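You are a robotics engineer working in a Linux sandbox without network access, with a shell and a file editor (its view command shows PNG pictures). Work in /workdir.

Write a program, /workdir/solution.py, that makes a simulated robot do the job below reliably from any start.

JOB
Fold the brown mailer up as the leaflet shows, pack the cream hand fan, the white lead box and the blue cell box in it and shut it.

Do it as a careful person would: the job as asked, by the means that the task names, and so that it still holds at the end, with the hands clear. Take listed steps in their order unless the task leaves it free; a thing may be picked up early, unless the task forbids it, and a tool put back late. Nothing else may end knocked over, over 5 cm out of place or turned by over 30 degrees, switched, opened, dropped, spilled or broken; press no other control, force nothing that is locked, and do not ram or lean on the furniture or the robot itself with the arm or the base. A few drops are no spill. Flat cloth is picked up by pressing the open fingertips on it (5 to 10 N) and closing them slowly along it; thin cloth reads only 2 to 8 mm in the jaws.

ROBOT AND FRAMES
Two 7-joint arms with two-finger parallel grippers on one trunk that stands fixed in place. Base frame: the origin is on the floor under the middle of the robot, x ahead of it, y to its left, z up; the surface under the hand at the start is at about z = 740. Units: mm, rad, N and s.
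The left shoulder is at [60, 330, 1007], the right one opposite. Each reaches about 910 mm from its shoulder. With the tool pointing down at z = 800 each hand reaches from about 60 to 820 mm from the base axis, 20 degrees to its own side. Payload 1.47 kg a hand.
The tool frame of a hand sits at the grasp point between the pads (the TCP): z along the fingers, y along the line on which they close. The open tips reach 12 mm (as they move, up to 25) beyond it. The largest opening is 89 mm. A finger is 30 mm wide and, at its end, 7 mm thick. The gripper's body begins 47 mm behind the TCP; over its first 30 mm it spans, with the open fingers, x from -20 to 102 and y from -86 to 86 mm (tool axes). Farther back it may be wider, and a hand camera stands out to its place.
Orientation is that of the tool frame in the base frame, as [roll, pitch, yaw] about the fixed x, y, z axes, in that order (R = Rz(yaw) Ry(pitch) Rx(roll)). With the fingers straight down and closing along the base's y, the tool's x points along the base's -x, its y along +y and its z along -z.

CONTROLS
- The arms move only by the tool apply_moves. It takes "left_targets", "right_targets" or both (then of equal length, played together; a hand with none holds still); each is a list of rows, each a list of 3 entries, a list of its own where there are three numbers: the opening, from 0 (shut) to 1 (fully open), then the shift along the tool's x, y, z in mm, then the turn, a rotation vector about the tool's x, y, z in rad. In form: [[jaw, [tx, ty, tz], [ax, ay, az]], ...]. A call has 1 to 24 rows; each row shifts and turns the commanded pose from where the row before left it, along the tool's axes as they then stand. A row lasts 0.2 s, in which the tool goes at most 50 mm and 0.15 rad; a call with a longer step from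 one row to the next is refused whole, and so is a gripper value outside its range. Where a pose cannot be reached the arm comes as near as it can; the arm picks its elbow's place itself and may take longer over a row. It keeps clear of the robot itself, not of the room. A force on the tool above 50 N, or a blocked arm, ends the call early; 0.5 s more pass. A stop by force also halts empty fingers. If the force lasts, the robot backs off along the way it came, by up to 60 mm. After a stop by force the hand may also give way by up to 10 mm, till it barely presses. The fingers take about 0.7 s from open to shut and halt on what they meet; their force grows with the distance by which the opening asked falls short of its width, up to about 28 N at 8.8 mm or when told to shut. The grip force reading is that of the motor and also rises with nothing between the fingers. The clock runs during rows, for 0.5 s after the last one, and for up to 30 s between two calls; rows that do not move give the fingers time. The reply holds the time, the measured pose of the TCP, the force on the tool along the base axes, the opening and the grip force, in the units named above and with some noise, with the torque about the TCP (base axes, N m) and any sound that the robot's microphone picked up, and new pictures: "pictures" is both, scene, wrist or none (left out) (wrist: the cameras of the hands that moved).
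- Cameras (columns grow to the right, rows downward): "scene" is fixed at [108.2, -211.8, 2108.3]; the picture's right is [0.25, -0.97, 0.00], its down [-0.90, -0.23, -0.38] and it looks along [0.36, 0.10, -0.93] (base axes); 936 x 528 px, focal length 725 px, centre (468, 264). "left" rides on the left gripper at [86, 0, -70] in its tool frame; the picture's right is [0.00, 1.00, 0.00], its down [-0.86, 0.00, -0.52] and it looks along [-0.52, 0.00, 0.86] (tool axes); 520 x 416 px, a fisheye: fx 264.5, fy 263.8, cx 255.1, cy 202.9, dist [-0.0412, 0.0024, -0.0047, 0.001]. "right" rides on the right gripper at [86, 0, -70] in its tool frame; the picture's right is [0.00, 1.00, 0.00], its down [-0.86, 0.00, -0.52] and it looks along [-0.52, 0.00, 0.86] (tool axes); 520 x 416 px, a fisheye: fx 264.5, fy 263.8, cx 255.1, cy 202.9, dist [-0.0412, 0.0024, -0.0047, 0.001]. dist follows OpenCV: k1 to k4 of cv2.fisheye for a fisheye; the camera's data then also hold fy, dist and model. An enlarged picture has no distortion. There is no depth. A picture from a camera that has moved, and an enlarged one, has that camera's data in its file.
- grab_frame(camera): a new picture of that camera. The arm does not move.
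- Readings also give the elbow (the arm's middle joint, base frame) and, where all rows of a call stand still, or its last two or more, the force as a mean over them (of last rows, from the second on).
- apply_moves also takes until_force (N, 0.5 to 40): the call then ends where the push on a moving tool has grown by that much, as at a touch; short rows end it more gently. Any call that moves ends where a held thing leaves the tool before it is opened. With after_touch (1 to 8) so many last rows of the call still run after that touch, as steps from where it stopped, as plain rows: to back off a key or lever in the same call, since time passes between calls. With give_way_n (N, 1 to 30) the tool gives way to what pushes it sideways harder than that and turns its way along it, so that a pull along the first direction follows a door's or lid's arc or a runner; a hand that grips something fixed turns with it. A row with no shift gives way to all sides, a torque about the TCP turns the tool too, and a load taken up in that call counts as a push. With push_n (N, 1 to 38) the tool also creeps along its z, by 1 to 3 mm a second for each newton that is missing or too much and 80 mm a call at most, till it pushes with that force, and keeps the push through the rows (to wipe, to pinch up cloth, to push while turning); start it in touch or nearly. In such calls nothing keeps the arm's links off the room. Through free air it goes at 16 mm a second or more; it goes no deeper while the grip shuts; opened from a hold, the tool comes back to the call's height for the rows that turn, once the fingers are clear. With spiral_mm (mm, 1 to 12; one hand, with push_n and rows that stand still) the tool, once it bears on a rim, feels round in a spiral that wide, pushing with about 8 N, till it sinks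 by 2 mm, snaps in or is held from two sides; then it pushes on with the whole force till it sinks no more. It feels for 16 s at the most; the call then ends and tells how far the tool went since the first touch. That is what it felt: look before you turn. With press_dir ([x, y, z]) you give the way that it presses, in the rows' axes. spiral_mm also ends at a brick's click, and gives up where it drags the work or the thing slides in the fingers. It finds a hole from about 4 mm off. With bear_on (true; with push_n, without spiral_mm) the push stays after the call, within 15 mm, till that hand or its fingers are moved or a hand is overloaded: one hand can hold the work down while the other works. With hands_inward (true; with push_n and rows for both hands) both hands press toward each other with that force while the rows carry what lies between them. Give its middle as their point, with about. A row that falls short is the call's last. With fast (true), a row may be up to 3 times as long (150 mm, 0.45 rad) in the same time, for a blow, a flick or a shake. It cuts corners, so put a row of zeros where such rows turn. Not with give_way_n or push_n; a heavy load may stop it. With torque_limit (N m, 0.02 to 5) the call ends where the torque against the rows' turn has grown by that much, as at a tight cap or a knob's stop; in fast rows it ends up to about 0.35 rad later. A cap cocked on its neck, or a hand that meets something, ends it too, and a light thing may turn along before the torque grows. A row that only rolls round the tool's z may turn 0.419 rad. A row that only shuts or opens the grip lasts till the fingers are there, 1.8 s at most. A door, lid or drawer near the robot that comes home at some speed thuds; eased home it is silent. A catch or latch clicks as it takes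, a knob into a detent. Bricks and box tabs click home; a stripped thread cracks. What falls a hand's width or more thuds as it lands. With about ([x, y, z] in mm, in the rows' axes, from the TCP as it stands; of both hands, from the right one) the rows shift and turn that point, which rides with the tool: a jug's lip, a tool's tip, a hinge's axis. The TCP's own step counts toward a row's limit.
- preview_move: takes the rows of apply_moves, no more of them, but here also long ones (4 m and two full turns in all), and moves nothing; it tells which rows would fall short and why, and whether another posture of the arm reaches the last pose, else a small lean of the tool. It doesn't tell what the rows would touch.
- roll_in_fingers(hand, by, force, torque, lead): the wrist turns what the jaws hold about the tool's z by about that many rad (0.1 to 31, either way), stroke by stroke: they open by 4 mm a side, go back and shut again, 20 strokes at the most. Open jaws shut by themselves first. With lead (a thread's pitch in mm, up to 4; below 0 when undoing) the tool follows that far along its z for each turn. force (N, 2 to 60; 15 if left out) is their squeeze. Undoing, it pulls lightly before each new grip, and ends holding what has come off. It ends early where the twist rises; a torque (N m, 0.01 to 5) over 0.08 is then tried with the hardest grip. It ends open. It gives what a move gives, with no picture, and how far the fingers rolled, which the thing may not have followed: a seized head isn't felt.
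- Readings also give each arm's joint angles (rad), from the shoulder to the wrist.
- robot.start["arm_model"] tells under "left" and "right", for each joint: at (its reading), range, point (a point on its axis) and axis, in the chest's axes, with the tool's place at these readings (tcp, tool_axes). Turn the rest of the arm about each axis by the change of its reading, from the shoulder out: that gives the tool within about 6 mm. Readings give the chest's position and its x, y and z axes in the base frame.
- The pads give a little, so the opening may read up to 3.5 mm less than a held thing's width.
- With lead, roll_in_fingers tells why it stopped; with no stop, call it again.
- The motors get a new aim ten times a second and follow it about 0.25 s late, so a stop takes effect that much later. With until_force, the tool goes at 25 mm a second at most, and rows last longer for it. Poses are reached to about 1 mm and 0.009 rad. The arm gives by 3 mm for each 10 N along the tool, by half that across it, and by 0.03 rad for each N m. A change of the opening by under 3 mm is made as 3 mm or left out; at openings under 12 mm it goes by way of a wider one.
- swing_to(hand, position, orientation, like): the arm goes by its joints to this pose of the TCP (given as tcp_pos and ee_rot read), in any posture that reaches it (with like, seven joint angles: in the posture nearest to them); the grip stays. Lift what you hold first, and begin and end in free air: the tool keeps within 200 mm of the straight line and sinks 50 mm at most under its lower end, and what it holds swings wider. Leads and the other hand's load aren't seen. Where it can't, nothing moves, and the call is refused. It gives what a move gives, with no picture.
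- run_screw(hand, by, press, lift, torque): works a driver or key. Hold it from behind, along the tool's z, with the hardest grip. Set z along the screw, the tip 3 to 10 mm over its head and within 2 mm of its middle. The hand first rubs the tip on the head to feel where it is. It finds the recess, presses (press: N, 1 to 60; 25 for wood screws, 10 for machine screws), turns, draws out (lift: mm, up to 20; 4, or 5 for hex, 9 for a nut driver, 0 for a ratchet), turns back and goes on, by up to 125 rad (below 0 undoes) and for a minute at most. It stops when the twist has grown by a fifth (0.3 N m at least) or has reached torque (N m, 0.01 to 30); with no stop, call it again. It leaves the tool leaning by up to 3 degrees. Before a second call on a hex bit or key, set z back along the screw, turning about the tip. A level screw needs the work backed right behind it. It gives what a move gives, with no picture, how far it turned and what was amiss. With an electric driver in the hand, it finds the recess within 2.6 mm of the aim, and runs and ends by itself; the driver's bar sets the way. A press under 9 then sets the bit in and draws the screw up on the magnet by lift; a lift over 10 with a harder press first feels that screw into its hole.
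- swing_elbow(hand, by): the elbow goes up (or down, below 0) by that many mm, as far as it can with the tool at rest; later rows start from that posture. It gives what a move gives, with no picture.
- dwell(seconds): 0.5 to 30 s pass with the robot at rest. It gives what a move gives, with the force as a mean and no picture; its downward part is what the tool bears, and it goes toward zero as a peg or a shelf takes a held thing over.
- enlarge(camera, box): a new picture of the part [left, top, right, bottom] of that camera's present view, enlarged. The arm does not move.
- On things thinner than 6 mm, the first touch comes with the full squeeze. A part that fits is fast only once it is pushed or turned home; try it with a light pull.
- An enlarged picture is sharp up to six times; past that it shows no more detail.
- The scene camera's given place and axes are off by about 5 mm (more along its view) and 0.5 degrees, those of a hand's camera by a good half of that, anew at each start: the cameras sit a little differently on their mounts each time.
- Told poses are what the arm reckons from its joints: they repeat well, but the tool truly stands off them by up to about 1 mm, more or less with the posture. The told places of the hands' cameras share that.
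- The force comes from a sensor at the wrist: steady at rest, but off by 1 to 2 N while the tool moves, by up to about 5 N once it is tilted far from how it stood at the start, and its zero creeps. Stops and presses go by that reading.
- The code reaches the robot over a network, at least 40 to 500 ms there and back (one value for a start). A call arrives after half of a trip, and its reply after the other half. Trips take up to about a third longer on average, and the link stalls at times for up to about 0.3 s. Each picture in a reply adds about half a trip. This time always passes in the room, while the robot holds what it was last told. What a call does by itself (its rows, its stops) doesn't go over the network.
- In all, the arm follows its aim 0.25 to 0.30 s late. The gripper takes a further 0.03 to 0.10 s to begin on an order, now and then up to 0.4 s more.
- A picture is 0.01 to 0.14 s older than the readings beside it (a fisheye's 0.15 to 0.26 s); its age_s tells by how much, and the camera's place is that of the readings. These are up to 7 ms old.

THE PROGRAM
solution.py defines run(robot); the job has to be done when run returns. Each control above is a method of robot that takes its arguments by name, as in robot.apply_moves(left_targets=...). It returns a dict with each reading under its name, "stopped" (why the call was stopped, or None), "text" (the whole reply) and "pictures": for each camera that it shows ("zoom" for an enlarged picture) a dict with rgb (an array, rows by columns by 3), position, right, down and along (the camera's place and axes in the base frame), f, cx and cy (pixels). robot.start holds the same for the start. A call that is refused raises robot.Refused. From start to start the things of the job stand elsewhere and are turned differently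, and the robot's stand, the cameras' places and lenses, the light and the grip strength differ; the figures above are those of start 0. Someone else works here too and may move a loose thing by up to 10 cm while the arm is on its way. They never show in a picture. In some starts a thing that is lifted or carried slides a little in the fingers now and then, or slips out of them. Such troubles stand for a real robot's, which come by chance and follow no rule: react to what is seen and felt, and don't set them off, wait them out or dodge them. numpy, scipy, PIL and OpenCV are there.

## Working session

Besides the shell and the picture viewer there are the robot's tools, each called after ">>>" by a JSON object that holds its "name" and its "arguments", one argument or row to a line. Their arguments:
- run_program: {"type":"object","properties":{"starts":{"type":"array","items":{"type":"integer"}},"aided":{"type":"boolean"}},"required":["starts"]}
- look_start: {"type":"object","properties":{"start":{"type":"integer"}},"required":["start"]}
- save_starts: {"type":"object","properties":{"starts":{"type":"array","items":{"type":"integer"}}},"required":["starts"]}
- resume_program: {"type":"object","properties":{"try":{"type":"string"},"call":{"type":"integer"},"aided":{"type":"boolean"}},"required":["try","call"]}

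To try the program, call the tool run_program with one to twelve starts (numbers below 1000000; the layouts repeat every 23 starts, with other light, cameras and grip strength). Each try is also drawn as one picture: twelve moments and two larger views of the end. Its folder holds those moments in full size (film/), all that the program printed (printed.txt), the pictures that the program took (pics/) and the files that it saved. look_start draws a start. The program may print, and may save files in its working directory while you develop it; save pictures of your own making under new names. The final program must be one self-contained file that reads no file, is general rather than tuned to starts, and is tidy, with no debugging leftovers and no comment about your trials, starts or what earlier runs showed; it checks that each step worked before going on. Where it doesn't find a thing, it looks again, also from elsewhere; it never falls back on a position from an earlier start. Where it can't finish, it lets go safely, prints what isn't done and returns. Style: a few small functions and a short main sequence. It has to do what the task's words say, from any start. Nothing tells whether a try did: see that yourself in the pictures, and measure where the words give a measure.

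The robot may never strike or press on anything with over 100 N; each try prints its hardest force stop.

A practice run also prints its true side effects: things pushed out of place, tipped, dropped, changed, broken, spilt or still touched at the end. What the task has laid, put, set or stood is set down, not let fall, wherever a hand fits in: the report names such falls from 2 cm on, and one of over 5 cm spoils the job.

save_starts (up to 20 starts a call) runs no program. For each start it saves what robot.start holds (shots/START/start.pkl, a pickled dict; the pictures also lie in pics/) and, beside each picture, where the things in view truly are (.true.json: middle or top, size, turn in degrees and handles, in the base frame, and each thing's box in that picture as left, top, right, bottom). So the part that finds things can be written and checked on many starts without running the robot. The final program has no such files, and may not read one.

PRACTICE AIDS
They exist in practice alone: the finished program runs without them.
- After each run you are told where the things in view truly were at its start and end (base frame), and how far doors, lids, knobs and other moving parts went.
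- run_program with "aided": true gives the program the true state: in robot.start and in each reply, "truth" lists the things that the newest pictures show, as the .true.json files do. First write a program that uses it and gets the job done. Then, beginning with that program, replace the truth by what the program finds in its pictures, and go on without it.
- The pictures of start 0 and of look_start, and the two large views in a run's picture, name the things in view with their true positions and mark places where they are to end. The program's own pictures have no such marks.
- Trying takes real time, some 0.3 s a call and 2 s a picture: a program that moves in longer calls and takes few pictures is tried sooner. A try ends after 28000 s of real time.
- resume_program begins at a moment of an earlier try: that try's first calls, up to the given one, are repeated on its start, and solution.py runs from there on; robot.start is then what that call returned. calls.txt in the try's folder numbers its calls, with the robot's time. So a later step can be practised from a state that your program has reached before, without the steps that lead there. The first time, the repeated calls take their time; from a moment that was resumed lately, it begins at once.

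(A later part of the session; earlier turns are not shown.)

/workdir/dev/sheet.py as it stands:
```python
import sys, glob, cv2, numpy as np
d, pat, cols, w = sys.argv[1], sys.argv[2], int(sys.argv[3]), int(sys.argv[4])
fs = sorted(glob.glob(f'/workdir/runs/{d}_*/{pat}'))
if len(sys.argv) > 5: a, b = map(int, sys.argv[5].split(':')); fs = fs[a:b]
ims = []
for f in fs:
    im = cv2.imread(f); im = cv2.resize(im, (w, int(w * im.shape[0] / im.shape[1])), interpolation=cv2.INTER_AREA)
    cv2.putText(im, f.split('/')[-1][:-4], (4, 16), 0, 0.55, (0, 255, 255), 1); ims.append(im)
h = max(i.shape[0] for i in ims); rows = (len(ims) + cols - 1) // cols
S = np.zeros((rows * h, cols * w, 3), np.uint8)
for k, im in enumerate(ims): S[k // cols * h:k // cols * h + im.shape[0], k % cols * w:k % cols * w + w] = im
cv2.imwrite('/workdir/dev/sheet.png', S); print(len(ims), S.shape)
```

```bash
cd /workdir; cat dev/p/m_fold.py; cat dev/p/y_dev.py; cat dev/p/z_run.py
```

```text
# The mailer's frame: u to the right, v toward the lid, z up, from the middle of the floor's underside.
HALF_U, HALF_V, CARD = 118.2, 76.4, 2.8
WALL, FLAP_END = 67.0, 259.5
OVERFOLD = 152


def rest_pose(s):
    return tips((s * 260, -90, 190), (s * 10, 0))


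def fold_front_wall(rig, s):
    """Lift the wall's overhanging end from beyond the table's edge and crease it down over the floor."""
    def at(deg, out=0):
        along, outward = np.array([0, -cos(deg), sin(deg)]), np.array([0, -sin(deg), -cos(deg)])
        hinge = np.array([s * 98, -HALF_V, CARD / 2]) + outward * CARD / 2
        if deg < 68:
            inset = np.interp(deg, [0, 40], [3, 0]) - out
            return tips(hinge + along * (WALL - inset), (0, -22), off=(15.5, 0, -16))
        return tips(hinge + along * 55 + outward * 4, (0, -22), off=(11.5, 0, -4))
    holder = tips((-s * 20, 25, CARD), (-s * 18, 0))
    rig.move({s: pose(90 * Z) @ at(0, 16), -s: pose(30 * Z) @ holder}, {s: 0, -s: 0})
    rig.press(-s, holder, 18, 2 * V); rig.say('press')
    rig.move({s: at(0, 16)}, speed=25)
    rig.move({s: [at(deg) for deg in range(0, 41, 5)]}, speed=8); rig.say('40')
    rig.move({s: [at(deg) for deg in range(48, OVERFOLD + 1, 8)]}, speed=12, rest=2); rig.say('over'); rig.snap('over')
    rig.move({s: [at(deg) for deg in range(OVERFOLD - 20, 59, -20)] + [pose(60 * Z) @ at(60)]})
    rig.lift(-s, 110 * Z)


def pinch_front_wall(rig, s):
    grasp = tips((s * 60, -HALF_V, 42), (s * 18, 0), s * U)
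    rig.move({s: pose(60 * Z) @ grasp}, {s: 60})
    rig.move({s: grasp}, speed=25)
    rig.grip(s, 0)
    return grasp


def behind_lid(s, deg, u, r, lean, cam=V):
    """Shut fingertips against the outside of the back wall or lid, which stand at deg."""
    back = np.interp(deg, [110, 165], [15, 6])
    return tips((s * u, HALF_V + r * cos(deg) + back * sin(deg), r * sin(deg) - back * cos(deg)), (s * lean[0], lean[1]), cam)


def under_wing(s, deg):
    return behind_lid(s, deg, np.interp(deg, [55, 90], [130, 95]), 155, (np.interp(deg, [35, 95], [68, 50]), np.interp(deg, [35, 95], [-20, 30])))


def raise_lid(rig, s):
    """One hand rolls the blank up by the front wall so that the other gets under the lid's wing."""
    grasp, under = pinch_front_wall(rig, -s), under_wing(s, 32); rig.say('pinched')
    rig.move({-s: turned(V, -s * 21, -s * FLAP_END * U) @ grasp, s: pose((s * 110, -90, 130)) @ under}, speed=30)
    rig.move({s: [pose((s * 90, 0, 60)) @ under, pose((s * 60, 0, 6)) @ under]})
    rig.move({s: under}, speed=20); rig.snap('under')
    rig.move({-s: grasp}, speed=15); rig.snap('lowered'); rig.say('')
    rig.grip(-s, 60)
    holder = tips((-s * 25, -5, CARD + 4), (-s * 20, -14), -s * U)
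    rig.shift(-s, 80 * Z)
    rig.move({-s: [pose(120 * Z) @ holder, pose(50 * Z) @ holder]}, {-s: 0})
    rig.press(-s, holder); rig.say('held'); rig.snap('held')
    rig.move({s: [under_wing(s, deg) for deg in range(35, 96, 10)]}, speed=20, rest=1); rig.say('95'); rig.snap('95')
    rig.move({s: [under_wing(s, deg) for deg in range(85, 34, -10)]}, speed=30)
    rig.lift(-s, 110 * Z)


def hold_side_flap(rig, s):
    holder = tips((s * 166, -10, CARD + 7), (s * 36, 0), s * U + V)
    rig.move({s: [pose((s * 20, 0, 100)) @ holder, pose(20 * Z) @ holder]})
    rig.press(s, holder, 20, -3 * V)


def crease_back_wall(rig, s):
    hold_side_flap(rig, -s); rig.snap('moved')
    over = [behind_lid(s, 97, 30, 120, (38, 32)), behind_lid(s, 100, -30, 80, (30, 26))]
    over += [behind_lid(s, deg, -40, 54, (22, np.interp(deg, [104, 140], [22, 0]))) for deg in range(106, 171, 8)]
    rig.move({s: [under_wing(s, deg) for deg in range(45, 96, 10)]}, speed=20); rig.say('95'); rig.snap('95')
    rig.move({s: over[:3]}, speed=20); rig.say('106'); rig.snap('106')
    rig.move({s: over[3:7]}, speed=12, rest=2); rig.say('138'); rig.snap('138')
    rig.move({s: over[7:]}, speed=12, rest=2); rig.say('over'); rig.snap('over')
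    for _ in range(3): rig.call('dwell', seconds=4); rig.say('dwell')
    rig.move({s: over[-2:1:-2] + [behind_lid(s, 65, 0, 70, (25, 45)), behind_lid(s, 55, 215, 90, (40, 25))]}, speed=30); rig.snap('off')


def fold_ears(rig, s):
    """Walk the shut fingertips round each ear's hinge until it lies close to its wall."""
    def at(end, deg):
        wall = 87 if end > 0 else 76
        up, inward = np.array([0, end * cos(wall), sin(wall)]), np.array([0, -end * sin(wall), cos(wall)])
        along, outside = s * U * cos(deg) + inward * sin(deg), s * U * sin(deg) - inward * cos(deg)
        r, lean = (np.interp(deg, [-60, 0, 90], [52, 63, 50]), (s * 38, np.interp(deg, [-60, 0, 120], [15, -4, -12]))) if end > 0 else (52, (s * 15, 0))
        T = tips(np.array([s * 115, end * HALF_V, 0]) + up * 29 + along * r, lean, s * U)
        return pose(outside * (3 + np.abs(outside @ T[:3, :2]) @ [13, 5])) @ T
    for end, first in ((1, -75), (-1, -30)):
        rig.move({s: [pose((s * 110, end * 10, 80)) @ at(end, first), pose((0, end * 10, 60)) @ at(end, first), at(end, first)]})
        rig.move({s: [at(end, deg) for deg in range(first, 151, 15)]}, speed=15, rest=1); rig.say('ear'); rig.snap('ear')
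        rig.move({s: [at(end, 125), at(end, 95), at(end, 65), pose((s * 50, 0, 70)) @ at(end, 60)]}); rig.snap('back')


def fold_side(rig, s, pivot):
    """Raise the side flap, roll its inner wall over the ears and squeeze the tabs home."""
    def under(deg, r=110):
        lean = np.interp(deg, [40, 90], [62, 25])
        return tips((s * (HALF_U + r * cos(deg) + 8 * sin(deg)), -20, r * sin(deg) - 8 * cos(deg)), (s * lean, 0))
    def astride(u, z, lean, gap):
        return tips((s * u, -20, z), (s * lean, 0), V, gap, (0, -s * gap / 2, 0))
    grasp = pinch_front_wall(rig, -s); rig.say('pinched')
    roll = turned(V, -s * np.degrees(np.arcsin(92 / (pivot + 228))), -s * pivot * U)
    start = tips((s * 216, -20, 66), (s * 62, 0))
    rig.move({-s: roll @ grasp, s: pose((s * 90, 0, 70)) @ start}, speed=30)
    rig.move({s: [pose((s * 60, 0, 5)) @ start, start]}, speed=25); rig.snap('under')
    rig.move({-s: grasp, s: under(42)}, speed=12); rig.snap('lowered'); rig.say('')
    rig.move({-s: grasp}, rest=3, push_n=10, bear_on=True, press_dir=(-rig.aim[-s][2, :3]).tolist()); rig.say('bear')
    rig.move({s: [under(deg) for deg in range(50, 91, 10)]}, speed=15); rig.snap('up'); rig.say('')
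    rig.move({s: [astride(108, 106, 25, 0), astride(92, 98, 25, 0)]}, speed=12); rig.snap('bent'); rig.say('')
    def over(deg):
        r, off = 42, 3 + 6 * abs(cos(deg))
        return tips((s * (112 - r * sin(deg) + off * cos(deg)), -20, 70 + r * cos(deg) + off * sin(deg)), (s * np.interp(deg, [60, 150], [25, -12]), 0))
    for a in ((60, 75, 90), (100, 110, 120), (130, 140), (150, 160), (168,), (175,), (182,), (188,)):
        rig.move({s: [over(deg) for deg in a]}, speed=8); rig.snap(str(a), cam=HAND[s]); rig.say('')
    rig.move({s: [over(160), pose(90 * Z) @ over(160)]})
    rig.grip(-s, 50); rig.lift(-s, 90 * Z)
np.set_printoptions(precision=1, suppress=True, linewidth=200)
import pickle, zlib, os
REPLAY = ('027_start5', 59)
class Tape:
    """records replies; plays the first ones back when a try is resumed"""
    def __init__(s, robot):
        s.robot = robot; s.Refused = robot.Refused; s.log = [('start', s.pack(robot.start))]; s.old = []; s.start = robot.start
        if REPLAY and not globals().get('MOCK'):
            s.old = pickle.load(open(f'/workdir/runs/{REPLAY[0]}/tape.pkl', 'rb'))[:REPLAY[1] + 1]
            s.log = s.old[:1]; s.start = s.unpack(s.old[0][1])
    def pack(s, r): return None if globals().get('MOCK') else zlib.compress(pickle.dumps(dict(r)), 1)
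    def unpack(s, b): return pickle.loads(zlib.decompress(b))
    def live(s): return len(s.log) >= len(s.old)
    def __getattr__(s, name):
        def f(**a):
            if not s.live():
                n, b = s.old[len(s.log)]; assert n == name, (len(s.log), n, name)
                s.log.append((n, b)); return s.unpack(b)
            r = getattr(s.robot, name)(**a); s.log.append((name, s.pack(r))); return r
        return f
    def save(s):
        if not globals().get('MOCK'): pickle.dump(s.log, open('tape.pkl', 'wb'))
class DevRig(Rig):
    n = 0
    def __init__(self, robot):
        robot = Tape(robot)
        super().__init__(robot); self.truth = {}; self.note(robot.start); self.sc = robot.start.get('pictures', {}).get('scene')
    def note(self, r):
        self.last = {x['name']: x for x in r.get('truth', []) or []}; self.truth.update(self.last)
    def call(self, name, **a):
        r = super().call(name, **a); self.n += 1
        if r.get('truth'): self.note(r)
        for l in r.get('text', '').split('\n'):
            if 'sound' in l.lower() or 'heard' in l.lower(): print('   SOUND', self.n, l)
        return r
    def true_box(self):
        m = self.truth['brown mailer']
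        return pose([m['centre'][0], m['centre'][1], TABLE]) @ turned(Z, m['yaw'])
    def snap(self, tag='', half=260, cam=None):
        if self.sc is None: self.sc = self.call('grab_frame', camera='scene')['pictures']['scene']
        if cam: self.call('grab_frame', camera=cam)
        else:
            c = self.sc; d = self.box[:3, 3] + self.box[:3, 1] * 40 + [0, 0, 60] - c['position']; z = d @ c['along']
            u = c['cx'] + c['f'] * (d @ c['right']) / z; v = c['cy'] + c['f'] * (d @ c['down']) / z; r = half * c['f'] / z
            self.call('enlarge', camera='scene', box=[int(b) for b in (max(0, u - r * 1.3), max(0, v - r), min(936, u + r * 1.3), min(528, v + r))])
        m = self.last.get('brown mailer'); d = ''
        if m:
            D = np.linalg.inv(self.box) @ self.true_box(); d = f"d=({D[0,3]:.0f},{D[1,3]:.0f},{m['centre'][2]-741:.0f}) {np.degrees(np.arctan2(D[1,0], D[0,0])):.0f}deg t{m['tilt']}"
        if self.robot.live(): print(f"[{self.n}] {tag} t={self.reading['time']:.0f}", d, ' '.join(f"{''.join(w[0] for w in k.split()[2:])}={x['now']:.0f}" for k, x in sorted(self.last.items()) if 'now' in x and abs(x['now']) > 0.5))
    def say(self, tag):
        if self.robot.live(): print(f"  ({self.n}) {tag}", *(f"{HAND[s][0]}:{(np.linalg.inv(self.box) @ self.measured(s) @ [0, 0, tip_reach(self.opening(s)), 1])[:3]} F{self.force(s)} g{self.opening(s):.0f}" for s in (-1, 1)))

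def run(robot):
    rig = DevRig(robot)
    try: job(rig)
    finally: rig.robot.save()
def job(rig):
    rig.box = rig.true_box()
    s = 1 if rig.box[0, 0] < 0 else -1
    for h in HAND: rig.swing(h, tips((h * 120, -20, 190)))
    for _ in range(3):
        need = (rig.box @ [s * 98, -143.5, 0, 1])[0] - (EDGE - 16)
        if need < 6: break
        T = tips((0, 60, CARD), gap=88.8)
        rig.move({-s: pose(25 * Z) @ T, s: rest_pose(s)}); rig.press(-s, T, 6)
        rig.shift(-s, rig.box[0, :3] * -need * 1.4, speed=5, push_n=6); rig.shift(-s, 40 * Z)
        rig.snap('dragged'); rig.box = rig.true_box()
    fold_front_wall(rig, s); rig.snap('front'); rig.box = rig.true_box()
    raise_lid(rig, s); rig.snap('raised'); rig.box = rig.true_box()
    crease_back_wall(rig, s)
    fold_ears(rig, s); rig.lift(-s, (-s * 30, 0, 110)); hold_side_flap(rig, s)
    fold_ears(rig, -s); rig.lift(s, (s * 30, 0, 110)); rig.snap('ears'); rig.box = rig.true_box()
    for h in HAND: rig.aim[h] = rig.measured(h)
    fold_side(rig, s, FLAP_END); rig.snap('side')
EDGE = 338
```

>>> {"name": "resume_program", "arguments": {
  "try": "027_start5",
  "call": 59,
  "aided": true
}}

```text
start 5: the program ran to its end; ended at 183 s after 61 calls; force stops 0; side effects: none; picture: runs/032_start5/film.png
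truly, at the start (base frame, mm): brown mailer middle [514.0, 52.0, 741.0], turned -69.0 degrees; cream hand fan middle [646.0, 377.0, 761.0], turned -78.0 degrees; brown mailer inside top [518.0, 54.0, 743.0], turned -69.0 degrees; white lead box middle [451.0, -251.0, 750.0], turned 117.0 degrees; blue cell box middle [658.0, -346.0, 751.0], turned -169.0 degrees; brown mailer left wall top middle [445.0, 229.0, 741.0], turned to 0.0 degrees (shut 90.0, open 0.0); brown mailer left outer wall middle [458.0, 194.0, 741.0], turned to 0.0 degrees (shut 90.0, open 0.0); brown mailer left inner wall middle [432.0, 263.0, 741.0], turned to 0.0 degrees (shut 90.0, open 0.0); brown mailer left front ear middle [358.0, 152.0, 741.0], turned to -0.0 degrees (shut 90.0, open 0.0); brown mailer right front ear middle [467.0, -127.0, 741.0], turned to -0.0 degrees (shut 90.0, open 0.0); brown mailer left back ear middle [561.0, 232.0, 741.0], turned to 0.0 degrees (shut 90.0, open 0.0); brown mailer right wall top middle [583.0, -125.0, 741.0], turned to 0.0 degrees (shut 90.0, open 0.0); brown mailer right inner wall middle [596.0, -159.0, 741.0], turned to 0.0 degrees (shut 90.0, open 0.0); brown mailer right outer wall middle [569.0, -90.0, 741.0], turned to 0.0 degrees (shut 90.0, open 0.0); brown mailer front wall middle [411.0, 12.0, 741.0], turned to 0.0 degrees (shut 90.0, open 0.0); brown mailer back wall middle [617.0, 92.0, 741.0], turned to -0.0 degrees (shut 90.0, open 0.0)
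truly, at the end (base frame, mm): brown mailer middle [512.0, 44.0, 741.0], turned -50.0 degrees; cream hand fan middle [646.0, 377.0, 761.0], turned -78.0 degrees; brown mailer inside top [515.0, 46.0, 743.0], turned -50.0 degrees; white lead box middle [451.0, -251.0, 750.0], turned 117.0 degrees; blue cell box middle [658.0, -346.0, 751.0], turned -169.0 degrees; brown mailer left lid wing middle [497.0, 204.0, 886.0], turned to 7.7 degrees (shut 90.0, open 0.0); brown mailer front wall middle [446.0, -11.0, 774.0], turned to 73.8 degrees (shut 90.0, open 0.0); brown mailer lid middle [584.0, 104.0, 883.0], turned to -0.3 degrees (shut 90.0, open 0.0); brown mailer right front ear middle [543.0, -126.0, 773.0], turned to 1.3 degrees (shut 90.0, open 0.0); brown mailer left front ear middle [348.0, 102.0, 772.0], turned to -5.7 degrees (shut 90.0, open 0.0); brown mailer left outer wall middle [415.0, 161.0, 741.0], turned to -0.0 degrees (shut 90.0, open 0.0); brown mailer left back ear middle [478.0, 210.0, 774.0], turned to 1.7 degrees (shut 90.0, open 0.0); brown mailer back wall middle [574.0, 95.0, 775.0], turned to 83.2 degrees (shut 90.0, open 0.0); brown mailer right back ear middle [625.0, -20.0, 778.0], turned to 79.9 degrees (shut 90.0, open 0.0); brown mailer left wall top middle [391.0, 190.0, 742.0], turned to 1.0 degrees (shut 90.0, open 0.0); brown mailer right lid wing middle [669.0, 2.0, 886.0], turned to 0.2 degrees (shut 90.0, open 0.0)
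truly, parts that move: brown mailer left wall top turns from 90 (shut) to 0 (open) degrees: 0 at the start, 0 to 1.5 on the way, 1 at the end; brown mailer left outer wall turns from 90 (shut) to 0 (open) degrees: 0 at the start, -1.4 to 0.1 on the way, -0 at the end; brown mailer left inner wall turns from 90 (shut) to 0 (open) degrees: 0 at the start, 0 to 0.7 on the way, 0.6 at the end; brown mailer left front ear turns from 90 (shut) to 0 (open) degrees: -0 at the start, -5.7 to -0 on the way, -5.7 at the end; brown mailer right front ear turns from 90 (shut) to 0 (open) degrees: -0 at the start, -4.1 to 1.7 on the way, 1.3 at the end; brown mailer left back ear turns from 90 (shut) to 0 (open) degrees: 0 at the start, -74.9 to 2.6 on the way, 1.7 at the end; brown mailer right wall top turns from 90 (shut) to 0 (open) degrees: 0 at the start, 0 to 3.7 on the way, 1.2 at the end; brown mailer right inner wall turns from 90 (shut) to 0 (open) degrees: 0 at the start, 0 to 1.1 on the way, 0.9 at the end
ould meet the robot's body; short by 23.0 mm and 0.087 rad)"]
[93] under t=161 d=(3,0,33) -0deg t10 bw=83 fw=85 lbe=2 lfe=-6 liw=1 lwt=1 rbe=80 rfe=2 row=2 rwt=4
[95] lowered t=164 d=(0,0,2) -0deg t1 fw=90 lbe=2 lfe=-6 liw=1 llw=8 lwt=1 rbe=80 rfe=1 row=1 rwt=1
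  (95)  l:[-204.4  -20.9   66.8] F[-0.1 -1.4  0.6] g0 r:[ 59.8 -76.8  42.4] F[-0.6 -0.2  2.8] g3
  (96) bear l:[-204.6  -21.    67.1] F[-0.2 -1.4  0.8] g0 r:[ 59.3 -76.4  41.6] F[-2.5 -2.5 10.5] g3
[98] up t=168 d=(0,0,1) -0deg t0 fw=91 lbe=2 lfe=-6 liw=1 llw=8 lwt=1 rbe=80 rfe=1 row=1 rwt=1
  (98)  l:[-125.3  -20.3  109.9] F[ 0.1 -0.7  0.5] g0 r:[ 59.4 -76.4  41.6] F[-3.  -1.8 10.1] g3
[100] bent t=170 d=(0,0,1) -0deg t0 fw=91 lbe=2 lfe=-6 llw=8 lwt=1 rbe=80 rfe=1 row=1 rwt=1
  (100)  l:[-91.1 -20.5  96.9] F[-0.1 -0.8  0.8] g0 r:[ 59.4 -76.3  41.6] F[-2.4 -2.2 10. ] g3
[102] (60, 75, 90) t=172 d=(0,0,1) -0deg t0 bw=83 fw=90 lbe=2 lfe=-6 llw=8 lwt=1 rbe=80 rfe=1 row=1
  (102)  l:[-70.  -20.6  72.2] F[ 0.4 -0.5  0.2] g0 r:[ 59.4 -76.3  41.6] F[-2.5 -1.7  9.6] g3
[104] (100, 110, 120) t=173 d=(0,0,1) -0deg t0 bw=83 fw=90 lbe=2 lfe=-6 llw=8 lwt=1 rbe=80 rfe=1 row=1
  (104)  l:[-72.4 -20.5  53. ] F[ 0.3 -0.5  0. ] g0 r:[ 59.5 -76.2  41.6] F[-2.3 -1.7  9.5] g3
[106] (130, 140) t=174 d=(0,0,1) -0deg t0 bw=83 fw=90 lbe=2 lfe=-6 llw=8 lwt=1 rbe=80 rfe=1 row=1 rwt=1
  (106)  l:[-78.7 -20.7  42.2] F[ 0.  -0.6  0. ] g0 r:[ 59.5 -76.2  41.6] F[-2.6 -2.3 10.7] g3
[108] (150, 160) t=175 d=(0,0,1) -0deg t0 bw=83 fw=90 lbe=2 lfe=-6 liw=1 llw=8 lwt=1 rbe=80 rfe=1 row=1
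  (108)  l:[-88.9 -20.2  32.8] F[ 0.2 -0.1  0.1] g0 r:[ 59.6 -76.4  41.7] F[-1.4 -0.8  8.4] g3
[110] (168,) t=176 d=(0,0,1) -0deg t0 bw=83 fw=90 lbe=2 lfe=-6 liw=1 llw=8 lwt=1 rbe=80 rfe=1 row=1
  (110)  l:[-94.  -20.2  30.3] F[0.1 0.2 0.1] g0 r:[ 59.6 -76.4  41.7] F[-1.9 -1.4 10.1] g3
[112] (175,) t=177 d=(0,0,1) -0deg t0 bw=83 fw=90 lbe=2 lfe=-6 liw=1 llw=8 lwt=1 rbe=80 rfe=1 row=1
  (112)  l:[-98.5 -20.5  28.6] F[ 0.4 -0.1  0. ] g0 r:[ 59.6 -76.4  41.6] F[-1.1 -1.8 10.5] g3
[114] (182,) t=178 d=(0,0,1) -0deg t0 bw=83 fw=90 lbe=2 lfe=-6 liw=1 llw=8 lwt=1 rbe=80 rfe=1 row=1
  (114)  l:[-103.8  -20.9   27.3] F[ 0.2 -0.3  0. ] g0 r:[ 59.5 -76.4  41.6] F[-1.3 -1.5 10. ] g3
[116] (188,) t=179 d=(0,0,1) -0deg t0 bw=83 fw=90 lbe=2 lfe=-6 liw=1 llw=8 lwt=1 rbe=80 rfe=1 row=1
  (116)  l:[-108.1  -21.2   26.6] F[ 0.4 -0.   0.2] g0 r:[ 59.6 -76.3  41.6] F[-1.2 -1.3 10.2] g3
[120] side t=183 d=(-1,1,0) -0deg t0 bw=83 fw=74 lbe=2 lfe=-6 llw=8 lwt=1 rbe=80 rfe=1
```

```bash
cd /workdir; cat runs/032_start5/printed.txt | head -40; ls runs/032_start5/pics | head -50; python3 dev/sheet.py 032 'pics/*zoom*.png' 4 400 0:12
```

```text
[59] off t=102 d=(0,1,0) 0deg t0 lbe=-42 llw=8 rbe=-42 rfe=-4 riw=1 rlw=1 rwt=2
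  (61) ear l:[-86.2  43.1  29.5] F[-17.6  -2.    4.9] g0 r:[175.3 -10.4   8.5] F[ 8.6 -1.2 19.2] g0
[62] ear t=112 d=(11,-18,5) 7deg t2 bw=128 lbe=3 llw=14 low=-1 lwt=1 rbe=-42 rfe=-4 riw=1 rlw=1 row=2 rwt=1
[64] back t=114 d=(9,-27,0) 10deg t0 lbe=2 liw=1 llw=10 lwt=1 rbe=-42 rfe=-4 riw=1 rlw=1 rwt=1
  (66) ear l:[-75.3 -47.5  37.5] F[0.2 0.  0.7] g0 r:[171.8 -10.9   8.6] F[ 4.7 -1.5 19.7] g0
[67] ear t=122 d=(8,-27,0) 10deg t0 bw=87 fw=67 lbe=2 lfe=-6 rbe=-42 rfe=-4 riw=1 rwt=1
[69] back t=124 d=(8,-27,0) 10deg t0 lbe=2 liw=1 llw=8 rbe=-42 rfe=-4 riw=1 rlw=1 rwt=1
SHORT 133.7 ['right hand out of reach, approached as far as the arm can: row 8 (row 8: the arm is stretched; short by 20.0 mm and 0.122 rad)']
  (77) ear l:[-166.3   -8.7    8.4] F[-1.9 -2.5 20.2] g0 r:[76.4 42.9 31.9] F[-0.2 -0.5  0.7] g0
[78] ear t=141 d=(7,-25,1) 10deg t0 bw=80 lbe=2 liw=1 llw=8 lwt=2 rbe=155 rwt=1
[80] back t=143 d=(7,-25,1) 10deg t0 lbe=2 lfe=-6 liw=1 llw=8 lwt=2 rbe=80 riw=1 rwt=1
  (82) ear l:[-164.7   -6.9    8.5] F[ 0.8  0.5 20.1] g0 r:[ 75.7 -48.6  39.1] F[ 0.1 -1.4  0.5] g0
[83] ear t=150 d=(10,8,1) 20deg t0 bw=81 fw=108 lbe=2 lfe=-6 liw=1 llw=8 lwt=1 rbe=80 rfe=2
[85] back t=152 d=(10,16,1) 22deg t0 bw=82 lbe=2 lfe=-6 liw=1 llw=8 lwt=1 rfe=1 riw=1 rwt=1
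[87] ears t=153 d=(10,16,0) 22deg t0 fw=74 lbe=2 lfe=-6 liw=1 llw=8 lwt=1 rfe=1 riw=1 rwt=1
  (90) pinched l:[-200.9   52.1  108.6] F[-0.1 -1.   0.3] g0 r:[ 60.4 -76.3  41.9] F[-0.5  0.4  1.4] g3
SHORT 160.4 ["left hand out of reach, approached as far as the arm can: row 4 (row 4: the arm would meet the robot's body; short by 28.0 mm and 0.14 rad)"]
SHORT 161.2 ["left hand out of reach, approached as far as the arm can: row 1 (row 1: the arm would meet the robot's body; short by 23.0 mm and 0.087 rad)"]
[93] under t=161 d=(3,0,33) -0deg t10 bw=83 fw=85 lbe=2 lfe=-6 liw=1 lwt=1 rbe=80 rfe=2 row=2 rwt=4
[95] lowered t=164 d=(0,0,2) -0deg t1 fw=90 lbe=2 lfe=-6 liw=1 llw=8 lwt=1 rbe=80 rfe=1 row=1 rwt=1
  (95)  l:[-204.4  -20.9   66.8] F[-0.1 -1.4  0.6] g0 r:[ 59.8 -76.8  42.4] F[-0.6 -0.2  2.8] g3
  (96) bear l:[-204.6  -21.    67.1] F[-0.2 -1.4  0.8] g0 r:[ 59.3 -76.4  41.6] F[-2.5 -2.5 10.5] g3
[98] up t=168 d=(0,0,1) -0deg t0 fw=91 lbe=2 lfe=-6 liw=1 llw=8 lwt=1 rbe=80 rfe=1 row=1 rwt=1
  (98)  l:[-125.3  -20.3  109.9] F[ 0.1 -0.7  0.5] g0 r:[ 59.4 -76.4  41.6] F[-3.  -1.8 10.1] g3
[100] bent t=170 d=(0,0,1) -0deg t0 fw=91 lbe=2 lfe=-6 llw=8 lwt=1 rbe=80 rfe=1 row=1 rwt=1
  (100)  l:[-91.1 -20.5  96.9] F[-0.1 -0.8  0.8] g0 r:[ 59.4 -76.3  41.6] F[-2.4 -2.2 10. ] g3
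[102] (60, 75, 90) t=172 d=(0,0,1) -0deg t0 bw=83 fw=90 lbe=2 lfe=-6 llw=8 lwt=1 rbe=80 rfe=1 row=1
  (102)  l:[-70.  -20.6  72.2] F[ 0.4 -0.5  0.2] g0 r:[ 59.4 -76.3  41.6] F[-2.5 -1.7  9.6] g3
[104] (100, 110, 120) t=173 d=(0,0,1) -0deg t0 bw=83 fw=90 lbe=2 lfe=-6 llw=8 lwt=1 rbe=80 rfe=1 row=1
  (104)  l:[-72.4 -20.5  53. ] F[ 0.3 -0.5  0. ] g0 r:[ 59.5 -76.2  41.6] F[-2.3 -1.7  9.5] g3
[106] (130, 140) t=174 d=(0,0,1) -0deg t0 bw=83 fw=90 lbe=2 lfe=-6 llw=8 lwt=1 rbe=80 rfe=1 row=1 rwt=1
  (106)  l:[-78.7 -20.7  42.2] F[ 0.  -0.6  0. ] g0 r:[ 59.5 -76.2  41.6] F[-2.6 -2.3 10.7] g3
[108] (150, 160) t=175 d=(0,0,1) -0deg t0 bw=83 fw=90 lbe=2 lfe=-6 liw=1 llw=8 lwt=1 rbe=80 rfe=1 row=1
  (108)  l:[-88.9 -20.2  32.8] F[ 0.2 -0.1  0.1] g0 r:[ 59.6 -76.4  41.7] F[-1.4 -0.8  8.4] g3
[110] (168,) t=176 d=(0,0,1) -0deg t0 bw=83 fw=90 lbe=2 lfe=-6 liw=1 llw=8 lwt=1 rbe=80 rfe=1 row=1
  (110)  l:[-94.  -20.2  30.3] F[0.1 0.2 0.1] g0 r:[ 59.6 -76.4  41.7] F[-1.9 -1.4 10.1] g3
[112] (175,) t=177 d=(0,0,1) -0deg t0 bw=83 fw=90 lbe=2 lfe=-6 liw=1 llw=8 lwt=1 rbe=80 rfe=1 row=1
  (112)  l:[-98.5 -20.5  28.6] F[ 0.4 -0.1  0. ] g0 r:[ 59.6 -76.4  41.6] F[-1.1 -1.8 10.5] g3
[114] (182,) t=178 d=(0,0,1) -0deg t0 bw=83 fw=90 lbe=2 lfe=-6 liw=1 llw=8 lwt=1 rbe=80 rfe=1 row=1
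  (114)  l:[-103.8  -20.9   27.3] F[ 0.2 -0.3  0. ] g0 r:[ 59.5 -76.4  41.6] F[-1.3 -1.5 10. ] g3
079_zoom.json
079_zoom.png
083_zoom.json
083_zoom.png
085_zoom.json
085_zoom.png
089_zoom.json
089_zoom.png
091_zoom.json
091_zoom.png
102_zoom.json
102_zoom.png
104_zoom.json
104_zoom.png
108_zoom.json
108_zoom.png
110_zoom.json
110_zoom.png
112_zoom.json
112_zoom.png
119_zoom.json
119_zoom.png
121_zoom.json
121_zoom.png
124_zoom.json
124_zoom.png
127_zoom.json
127_zoom.png
129_left.json
129_left.png
131_left.json
131_left.png
133_left.json
133_left.png
135_left.json
135_left.png
137_left.json
137_left.png
139_left.json
139_left.png
141_left.json
141_left.png
144_left.json
144_left.png
148_zoom.json
148_zoom.png
12 (675, 1600, 3)
```

View /workdir/dev/sheet.png

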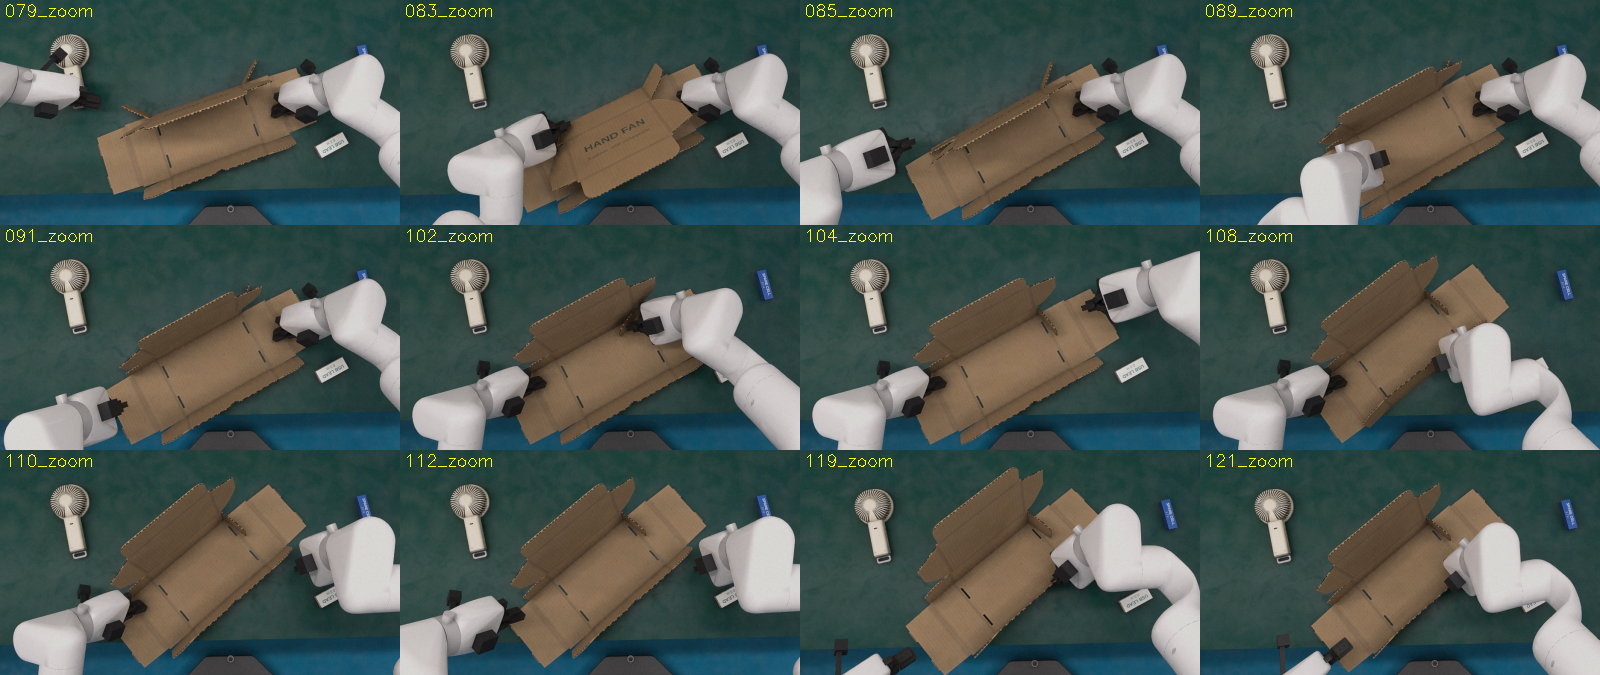

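```bash
cd /workdir; cat dev/msim.py; sed -n 1,200p dev/minisim.py
```

```text
"""msim.py START 'python statements' [preset angles]: plays them on the stand-in"""
import sys, io, contextlib, time; sys.path.insert(0, '/workdir/dev')
from mock import *; import minisim as ms
from lib0 import between, gap as dist
def play(n, code, preset='', verbose=True, move=None):
    m = load(); m.MOCK = True; m.EDGE = 9999; r = Mock(n); rig = m.DevRig(r); rig.box = rig.true_box()
    if move is not None: rig.box = m.pose(move) @ rig.box
    things = {}
    for x in r.start['truth']:
        if x['name'] in ('cream hand fan', 'white lead box', 'blue cell box'):
            things[x['name'].split()[-2].upper().replace('HAND', 'FAN')] = (np.array(x['centre'], float), Rot.from_euler('z', x['yaw'], degrees=True).as_matrix(), np.array(x['size']) / 2., 0)
    sim = ms.Sim(rig.box, things); out = sys.stdout; st = dict(i=0, T=dict(r.T), g=dict(r.gap), hold=None, on=False)
    for kv in preset.split():
        k, v = kv.split('='); i = ms.NAMES.index(k.rstrip('!')); sim.th[i] = np.radians(float(v)); (sim.top if float(v) > 0 else sim.low)[i] = np.radians((float(v) + 5 * np.sign(float(v))) / 0.56)
        if k.endswith('!'): sim.lock[i] = sim.th[i]
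    def flush():
        for key, T, g, q in r.log[st['i']:]:
            k = int(max(max(dist(st['T'][h], T[h])[0] / 4, dist(st["T"][h], T[h])[1] / (0.006 if st["hold"] and st["hold"][0] == h else 0.03), abs(st['g'][h] - g[h]) / 6 if abs(st['g'][h] - g[h]) else 0) for h in T)) + 1
            for j in range(1, k + 1):
                Tj = {h: between(st['T'][h], T[h], j / k) for h in T}; gj = {h: st['g'][h] + (g[h] - st['g'][h]) * j / k for h in T}
                if st['hold']:
                    h, D = st['hold']; sim.B = Tj[h] @ D
                    if gj[h] > 10: st['hold'] = None; sim.lock.pop(1, None)
                elif not np.allclose(sim.B, B0): sim.B = between(sim.B, B0, 0.3)
                sim.step(key, {h: ms.parts(h, Tj[h], gj[h], q[h]) for h in T}, skip=[(st['hold'][0], 'pad')] if st['hold'] else ())
            for h in T:
                if 'pinch_front' in key and st['g'][h] > 20 and g[h] < 5: st['hold'] = (h, np.linalg.inv(T[h]) @ sim.B); sim.lock[1] = np.pi / 2
            st['T'], st['g'] = T, g
        st['i'] = len(r.log)
        for key, rep in sim.rep.items():
            rep = {k: v for k, v in rep.items() if not ('pad>' in k and (v < 0 or v < 1.8 and not verbose)) and (verbose or v > -1)}
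            if rep: print('  ', key, ' '.join(f'{k}:{v:.1f}' for k, v in sorted(rep.items(), key=lambda x: -x[1])[:7]), file=out)
        sim.rep = {}
    def snap(tag='', *a, **k): flush(); print(f'[{tag}]', sim.angles(), file=out)
    def swing(s, T, old=rig.swing): flush(); old(s, T); st['T'], st['g'] = dict(r.T), dict(r.gap)
    B0 = rig.box.copy(); rig.snap = snap; rig.say = lambda t: None; rig.swing = swing; rig.true_box = lambda: B0
    s = 1 if rig.box[0, 0] < 0 else -1
    env = dict(vars(m), rig=rig, s=s, sim=sim, ms=ms)
    exec(compile('for h in HAND: rig.swing(h, rest_pose(h)); rig.grip(h, 0)\n' + code, 'solution.py', 'exec'), env); snap('end')
    print(f'start {n} s={s} {r.t:.0f}s', r.bad)
if __name__ == '__main__':
    for n in sys.argv[1].split(','): play(int(n), sys.argv[2], sys.argv[3] if len(sys.argv) > 3 else '', len(sys.argv) <= 4)
"""frictionless quasi-static stand-in: tells which part of which hand meets which panel"""
import numpy as np, cv2
from scipy.spatial.transform import Rotation as Rot
from lib0 import fk, rodr
def mirror(P): return [(-u, v) for u, v in P]
def rect(a, b, c, d): return [(a, c), (b, c), (b, d), (a, d)]
PAN = {'base': (None, None, None, rect(-118.2, 118.2, -76.4, 76.4), 1),
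       'fw': ('base', (0, -76.4), (-1, 0), rect(-115.1, 115.1, -143.5, -76.4), 230),
       'bw': ('base', (0, 76.4), (1, 0), rect(-115.1, 115.1, 76.4, 144.9), 230),
       'lid': ('bw', (0, 144.9), (1, 0), rect(-107.5, 107.5, 144.9, 294), 215),
       'tuck': ('lid', (0, 294), (1, 0), [(-102, 294), (102, 294), (102, 334), (96, 349), (80, 356), (-80, 356), (-96, 349), (-102, 334)], 204)}
for s, n in ((-1, 'l'), (1, 'r')):
    m = lambda P: [(s * u, v) for u, v in P]
    PAN[n + 'fe'] = ('fw', (s * 115.1, 0), (0, -s), m([(115.1, -78), (186, -79), (186, -124), (162, -138), (115.1, -141)]), 63)
    PAN[n + 'be'] = ('bw', (s * 115.1, 0), (0, -s), m([(115.1, 78), (186, 79), (186, 124), (162, 138), (115.1, 141)]), 63)
    PAN[n + 'ow'] = ('base', (s * 118.2, 0), (0, -s), m(rect(118.2, 186.2, -76.4, 76.4)), 152)
    PAN[n + 'wt'] = (n + 'ow', (s * 186.2, 0), (0, -s), m(rect(186.2, 193.1, -73, 73)), 146)
    PAN[n + 'iw'] = (n + 'wt', (s * 193.1, 0), (0, -s), m([(193.1, -73), (259.5, -70), (262, -55), (262, 55), (259.5, 70), (193.1, 73)]), 146)
    PAN[n + 'lw'] = ('lid', (s * 107.5, 0), (0, -s), m([(107.5, 147), (122, 152), (138, 165), (153, 186), (165, 210), (165, 266), (107.5, 287)]), 140)
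NAMES = list(PAN)
def sample(P):
    P = np.array(P, np.float32); out = []
    for a, b in zip(P, np.roll(P, -1, 0)): out += list(np.linspace(a, b, int(np.linalg.norm(b - a) / 3) + 2)[:-1])
    lo, hi = P.min(0), P.max(0)
    out += [(u, v) for u in np.arange(lo[0] + 3, hi[0], 4) for v in np.arange(lo[1] + 3, hi[1], 4) if cv2.pointPolygonTest(P, (float(u), float(v)), True) > 1.5]
    return np.c_[np.array(out), np.full(len(out), 1.4)]
PTS = {n: sample(p[3]) for n, p in PAN.items()}
def chain(n): return [] if n == 'base' else chain(PAN[n][0]) + [NAMES.index(n)]
CH = {n: chain(n) for n in NAMES}
def frames(B, th):
    F = {'base': B}; H = {}
    for i, n in enumerate(NAMES[1:], 1):
        p, c, a = PAN[n][:3]; c = np.array([*c, 1.4]); a = np.array([*a, 0.]); R = rodr(a, th[i])
        T = np.eye(4); T[:3, :3] = R; T[:3, 3] = c - R @ c; F[n] = F[p] @ T
        H[i] = (F[p][:3, :3] @ c + F[p][:3, 3], F[p][:3, :3] @ a)
    return F, H
def bar(a, b, hx, hy, r=0, x=(1, 0, 0)):
    a, b = np.array(a, float), np.array(b, float); L = np.linalg.norm(b - a); z = (b - a) / L
    x = np.array(x, float); x = x - z * (x @ z); x /= np.linalg.norm(x)
    return (a + b) / 2, np.column_stack([x, np.cross(z, x), z]), np.array([hx, hy, L / 2]), r
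def parts(h, T, g, q):
    zt = np.sqrt(55**2 - (g / 2 - 8.9)**2) - 29.8; P = {}
    for s, n in ((1, '+'), (-1, '-')):
        y = s * g / 2
        P['pad' + n] = bar((0, y + s * 3.25, zt - 2), (0, y + s * 3.25, zt - 36), 13.5, 1.25, 2)
        P['fing' + n] = bar((0, y + s * 7, zt - 30), (0, y + s * 7, zt - 46), 11, 4, 2)
        P['link' + n] = bar((0, y + s * 12, zt - 46), (0, y + s * 41, zt - 62), 10, 1, 7)
        P['knuck' + n] = bar((0, y + s * 41, zt - 62), (0, s * 35, -85), 10, 1, 7)
        P['inner' + n] = bar((0, y + s * 9, zt - 46), (0, s * 20, -65), 14, 2, 4)
    P['body'] = bar((0, 0, -52), (0, 0, -85), 18, 45, 5); P['body2'] = bar((0, 0, -90), (0, 0, -125), 25, 38, 10)
    P['block'] = bar((-43, 0, -76), (-43, 0, -112), 14, 16); P['cam'] = bar((88, 0, -64), (88, 0, -98), 17, 14)
    P['stalk'] = bar((75, 0, -92), (35, 0, -130), 6, 6); P['knob'] = bar((0, -52, -142), (0, 52, -142), 0, 0, 12)
    P['flange'] = bar((0, 0, -150), (0, 0, -250), 0, 0, 41)
    out = {k: (T[:3, :3] @ c + T[:3, 3], T[:3, :3] @ R, e, r) for k, (c, R, e, r) in P.items()}
    if q is not None:
        J = fk(h, q)[1]; o = (0.3, 0.5, 0.8)
        out['wrist'] = bar(J[6], J[5], 0, 0, 50, o); out['fore'] = bar(J[5], J[3], 0, 0, 52, o); out['upper'] = bar(J[3], J[1], 0, 0, 62, o)
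    return out
def sdf(part, X):
    c, R, e, r = part; L = (X - c) @ R; Q = np.abs(L) - e; O = np.maximum(Q, 0); d = np.linalg.norm(O, axis=1)
    return d + np.minimum(Q.max(1), 0) - r, L, Q, O
def normal(part, L, Q, O):
    n = O * np.sign(L) if O.any() else np.eye(3)[Q.argmax()] * np.sign(L)
    return part[1] @ n / np.linalg.norm(n)
def surface(part):
    c, R, e, r = part
    if e[0] == 0: return c + np.outer(np.linspace(-1, 1, 9), R[:, 2] * e[2]), r
    return c + (np.array([[i, j, k] for i in (-1, 0, 1) for j in (-1, 0, 1) for k in (-1, 0, 1)]) * e) @ R.T, r
class Sim:
    def __init__(s, B, things):
        s.B = B.copy(); s.th = np.zeros(len(NAMES)); s.top = np.zeros(len(NAMES)); s.low = s.top.copy(); s.things = things; s.rep = {}; s.held = None
        s.My = np.array([PAN[n][4] for n in NAMES]) * 1.25; s.lock = {}
    def rest(s):
        d = np.degrees; return np.radians(np.maximum(0.56 * d(s.top) - 5, 0) + np.minimum(0.56 * d(s.low) + 5, 0))
    def note(s, key, what, val):
        r = s.rep.setdefault(key, {}); r[what] = max(r.get(what, -99), val)
    def step(s, key, hands, skip=()):
        allp = [(h[0] + '.' + k, p) for h, P in hands.items() for k, p in P.items() if (h, k[:3]) not in skip]
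        C = np.array([p[0] for _, p in allp]); RR = np.array([np.linalg.norm(p[2]) + p[3] for _, p in allp])
        F, H = frames(s.B, s.th); near = []
        for n in NAMES:
            X = PTS[n] @ F[n][:3, :3].T + F[n][:3, 3]; lo, hi = X.min(0), X.max(0)
            for j in np.nonzero(np.linalg.norm(np.maximum(0, np.maximum(lo - C, C - hi)), axis=1) < RR + 10)[0]:
                d = sdf(allp[j][1], X)[0]
                if d.min() < 10: near.append((n, j, PTS[n][d < d.min() + 9]))
        for it in range(4):
            rest = s.rest(); k = s.My / np.maximum(np.radians(14), np.maximum(s.top - rest, rest - s.low))
            for i, a in s.lock.items(): rest[i], k[i] = a, 1e5
            g = -np.clip(k * (s.th - rest), -s.My - (k > 9e4) * 1e5, s.My + (k > 9e4) * 1e5); A = np.diag(k + 1); F, H = frames(s.B, s.th); hits = []; cons = []
            def push(n, x, nr, pen):
                J = np.zeros(len(NAMES))
                for i in CH[n]: a, w = H[i][1], x - H[i][0]; J[i] = nr[0] * (a[1] * w[2] - a[2] * w[1]) + nr[1] * (a[2] * w[0] - a[0] * w[2]) + nr[2] * (a[0] * w[1] - a[1] * w[0])
                cons.append((J, pen))
            for n, j, P in near:
                X = P @ F[n][:3, :3].T + F[n][:3, 3]; d, L, Q, O = sdf(allp[j][1], X); i = d.argmin(); hits.append((n, j, 1.4 - d[i]))
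                if d[i] < 9: push(n, X[i], normal(allp[j][1], L[i], Q[i], O[i]), 1.4 - d[i])
            for n in NAMES[1:]:
                X = np.c_[PAN[n][3], np.full(len(PAN[n][3]), 1.4)] @ F[n][:3, :3].T + F[n][:3, 3]; i = X[:, 2].argmin()
                if X[i, 2] < 750 and n[1:] not in ('fe', 'be'): push(n, X[i], np.array([0, 0, 1.]), 741.2 - X[i, 2])
            for i, n in enumerate(NAMES):
                lim = np.radians(91 if n[1:] == 'ow' else 176)
                if s.th[i] > lim - 0.2: cons.append((-50 * np.eye(len(g))[i], 50 * (s.th[i] - lim)))
            Js = np.array([c[0] for c in cons]).reshape(-1, len(g)); pens = np.array([c[1] for c in cons]); dth = np.zeros(len(g))
            g *= min(1, 0.025 / (np.abs(g / np.diag(A)).max() + 1e-9)); act = pens > 0
            for _ in range(8):
                dth = np.linalg.solve(A + 6 * Js[act].T @ Js[act], g + 6 * Js[act].T @ pens[act]); new = pens - Js @ dth > 0
                if (new == act).all(): break
                act = new
            dth *= min(1, 0.15 / (np.abs(dth).max() + 1e-9)); s.th += dth
            if np.abs(dth).max() < 2e-3: break
        s.top = np.maximum(s.top, s.th); s.low = np.minimum(s.low, s.th)
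        for n, j, pen in hits:
            if pen > -5: s.note(key, allp[j][0].rstrip('+-') + '>' + n, pen)
        for name, p in allp:
            X, r = surface(p); pen = 740 + r - X[:, 2].min()
            if pen > -4 and not key.startswith('fold_front'): s.note(key, name.rstrip('+-') + '>TABLE', pen)
            for tn, t in s.things.items():
                if np.linalg.norm(t[0] - p[0]) < 450:
                    pen = r - sdf(t, X)[0].min()
                    if pen > -6: s.note(key, name.rstrip('+-') + '>' + tn, pen)
        for a, p in hands['left'].items():
            X, r = surface(p)
            for b, o in hands['right'].items():
                if np.linalg.norm(p[0] - o[0]) < np.linalg.norm(p[2]) + p[3] + np.linalg.norm(o[2]) + o[3] + 20:
                    pen = r - sdf(o, X)[0].min()
                    if pen > -20: s.note(key, f'L.{a.rstrip("+-")}>R.{b.rstrip("+-")}', pen)
    def angles(s): return ' '.join(f'{n}={np.degrees(a):.0f}' for n, a in zip(NAMES, s.th) if abs(a) > 0.03)
```

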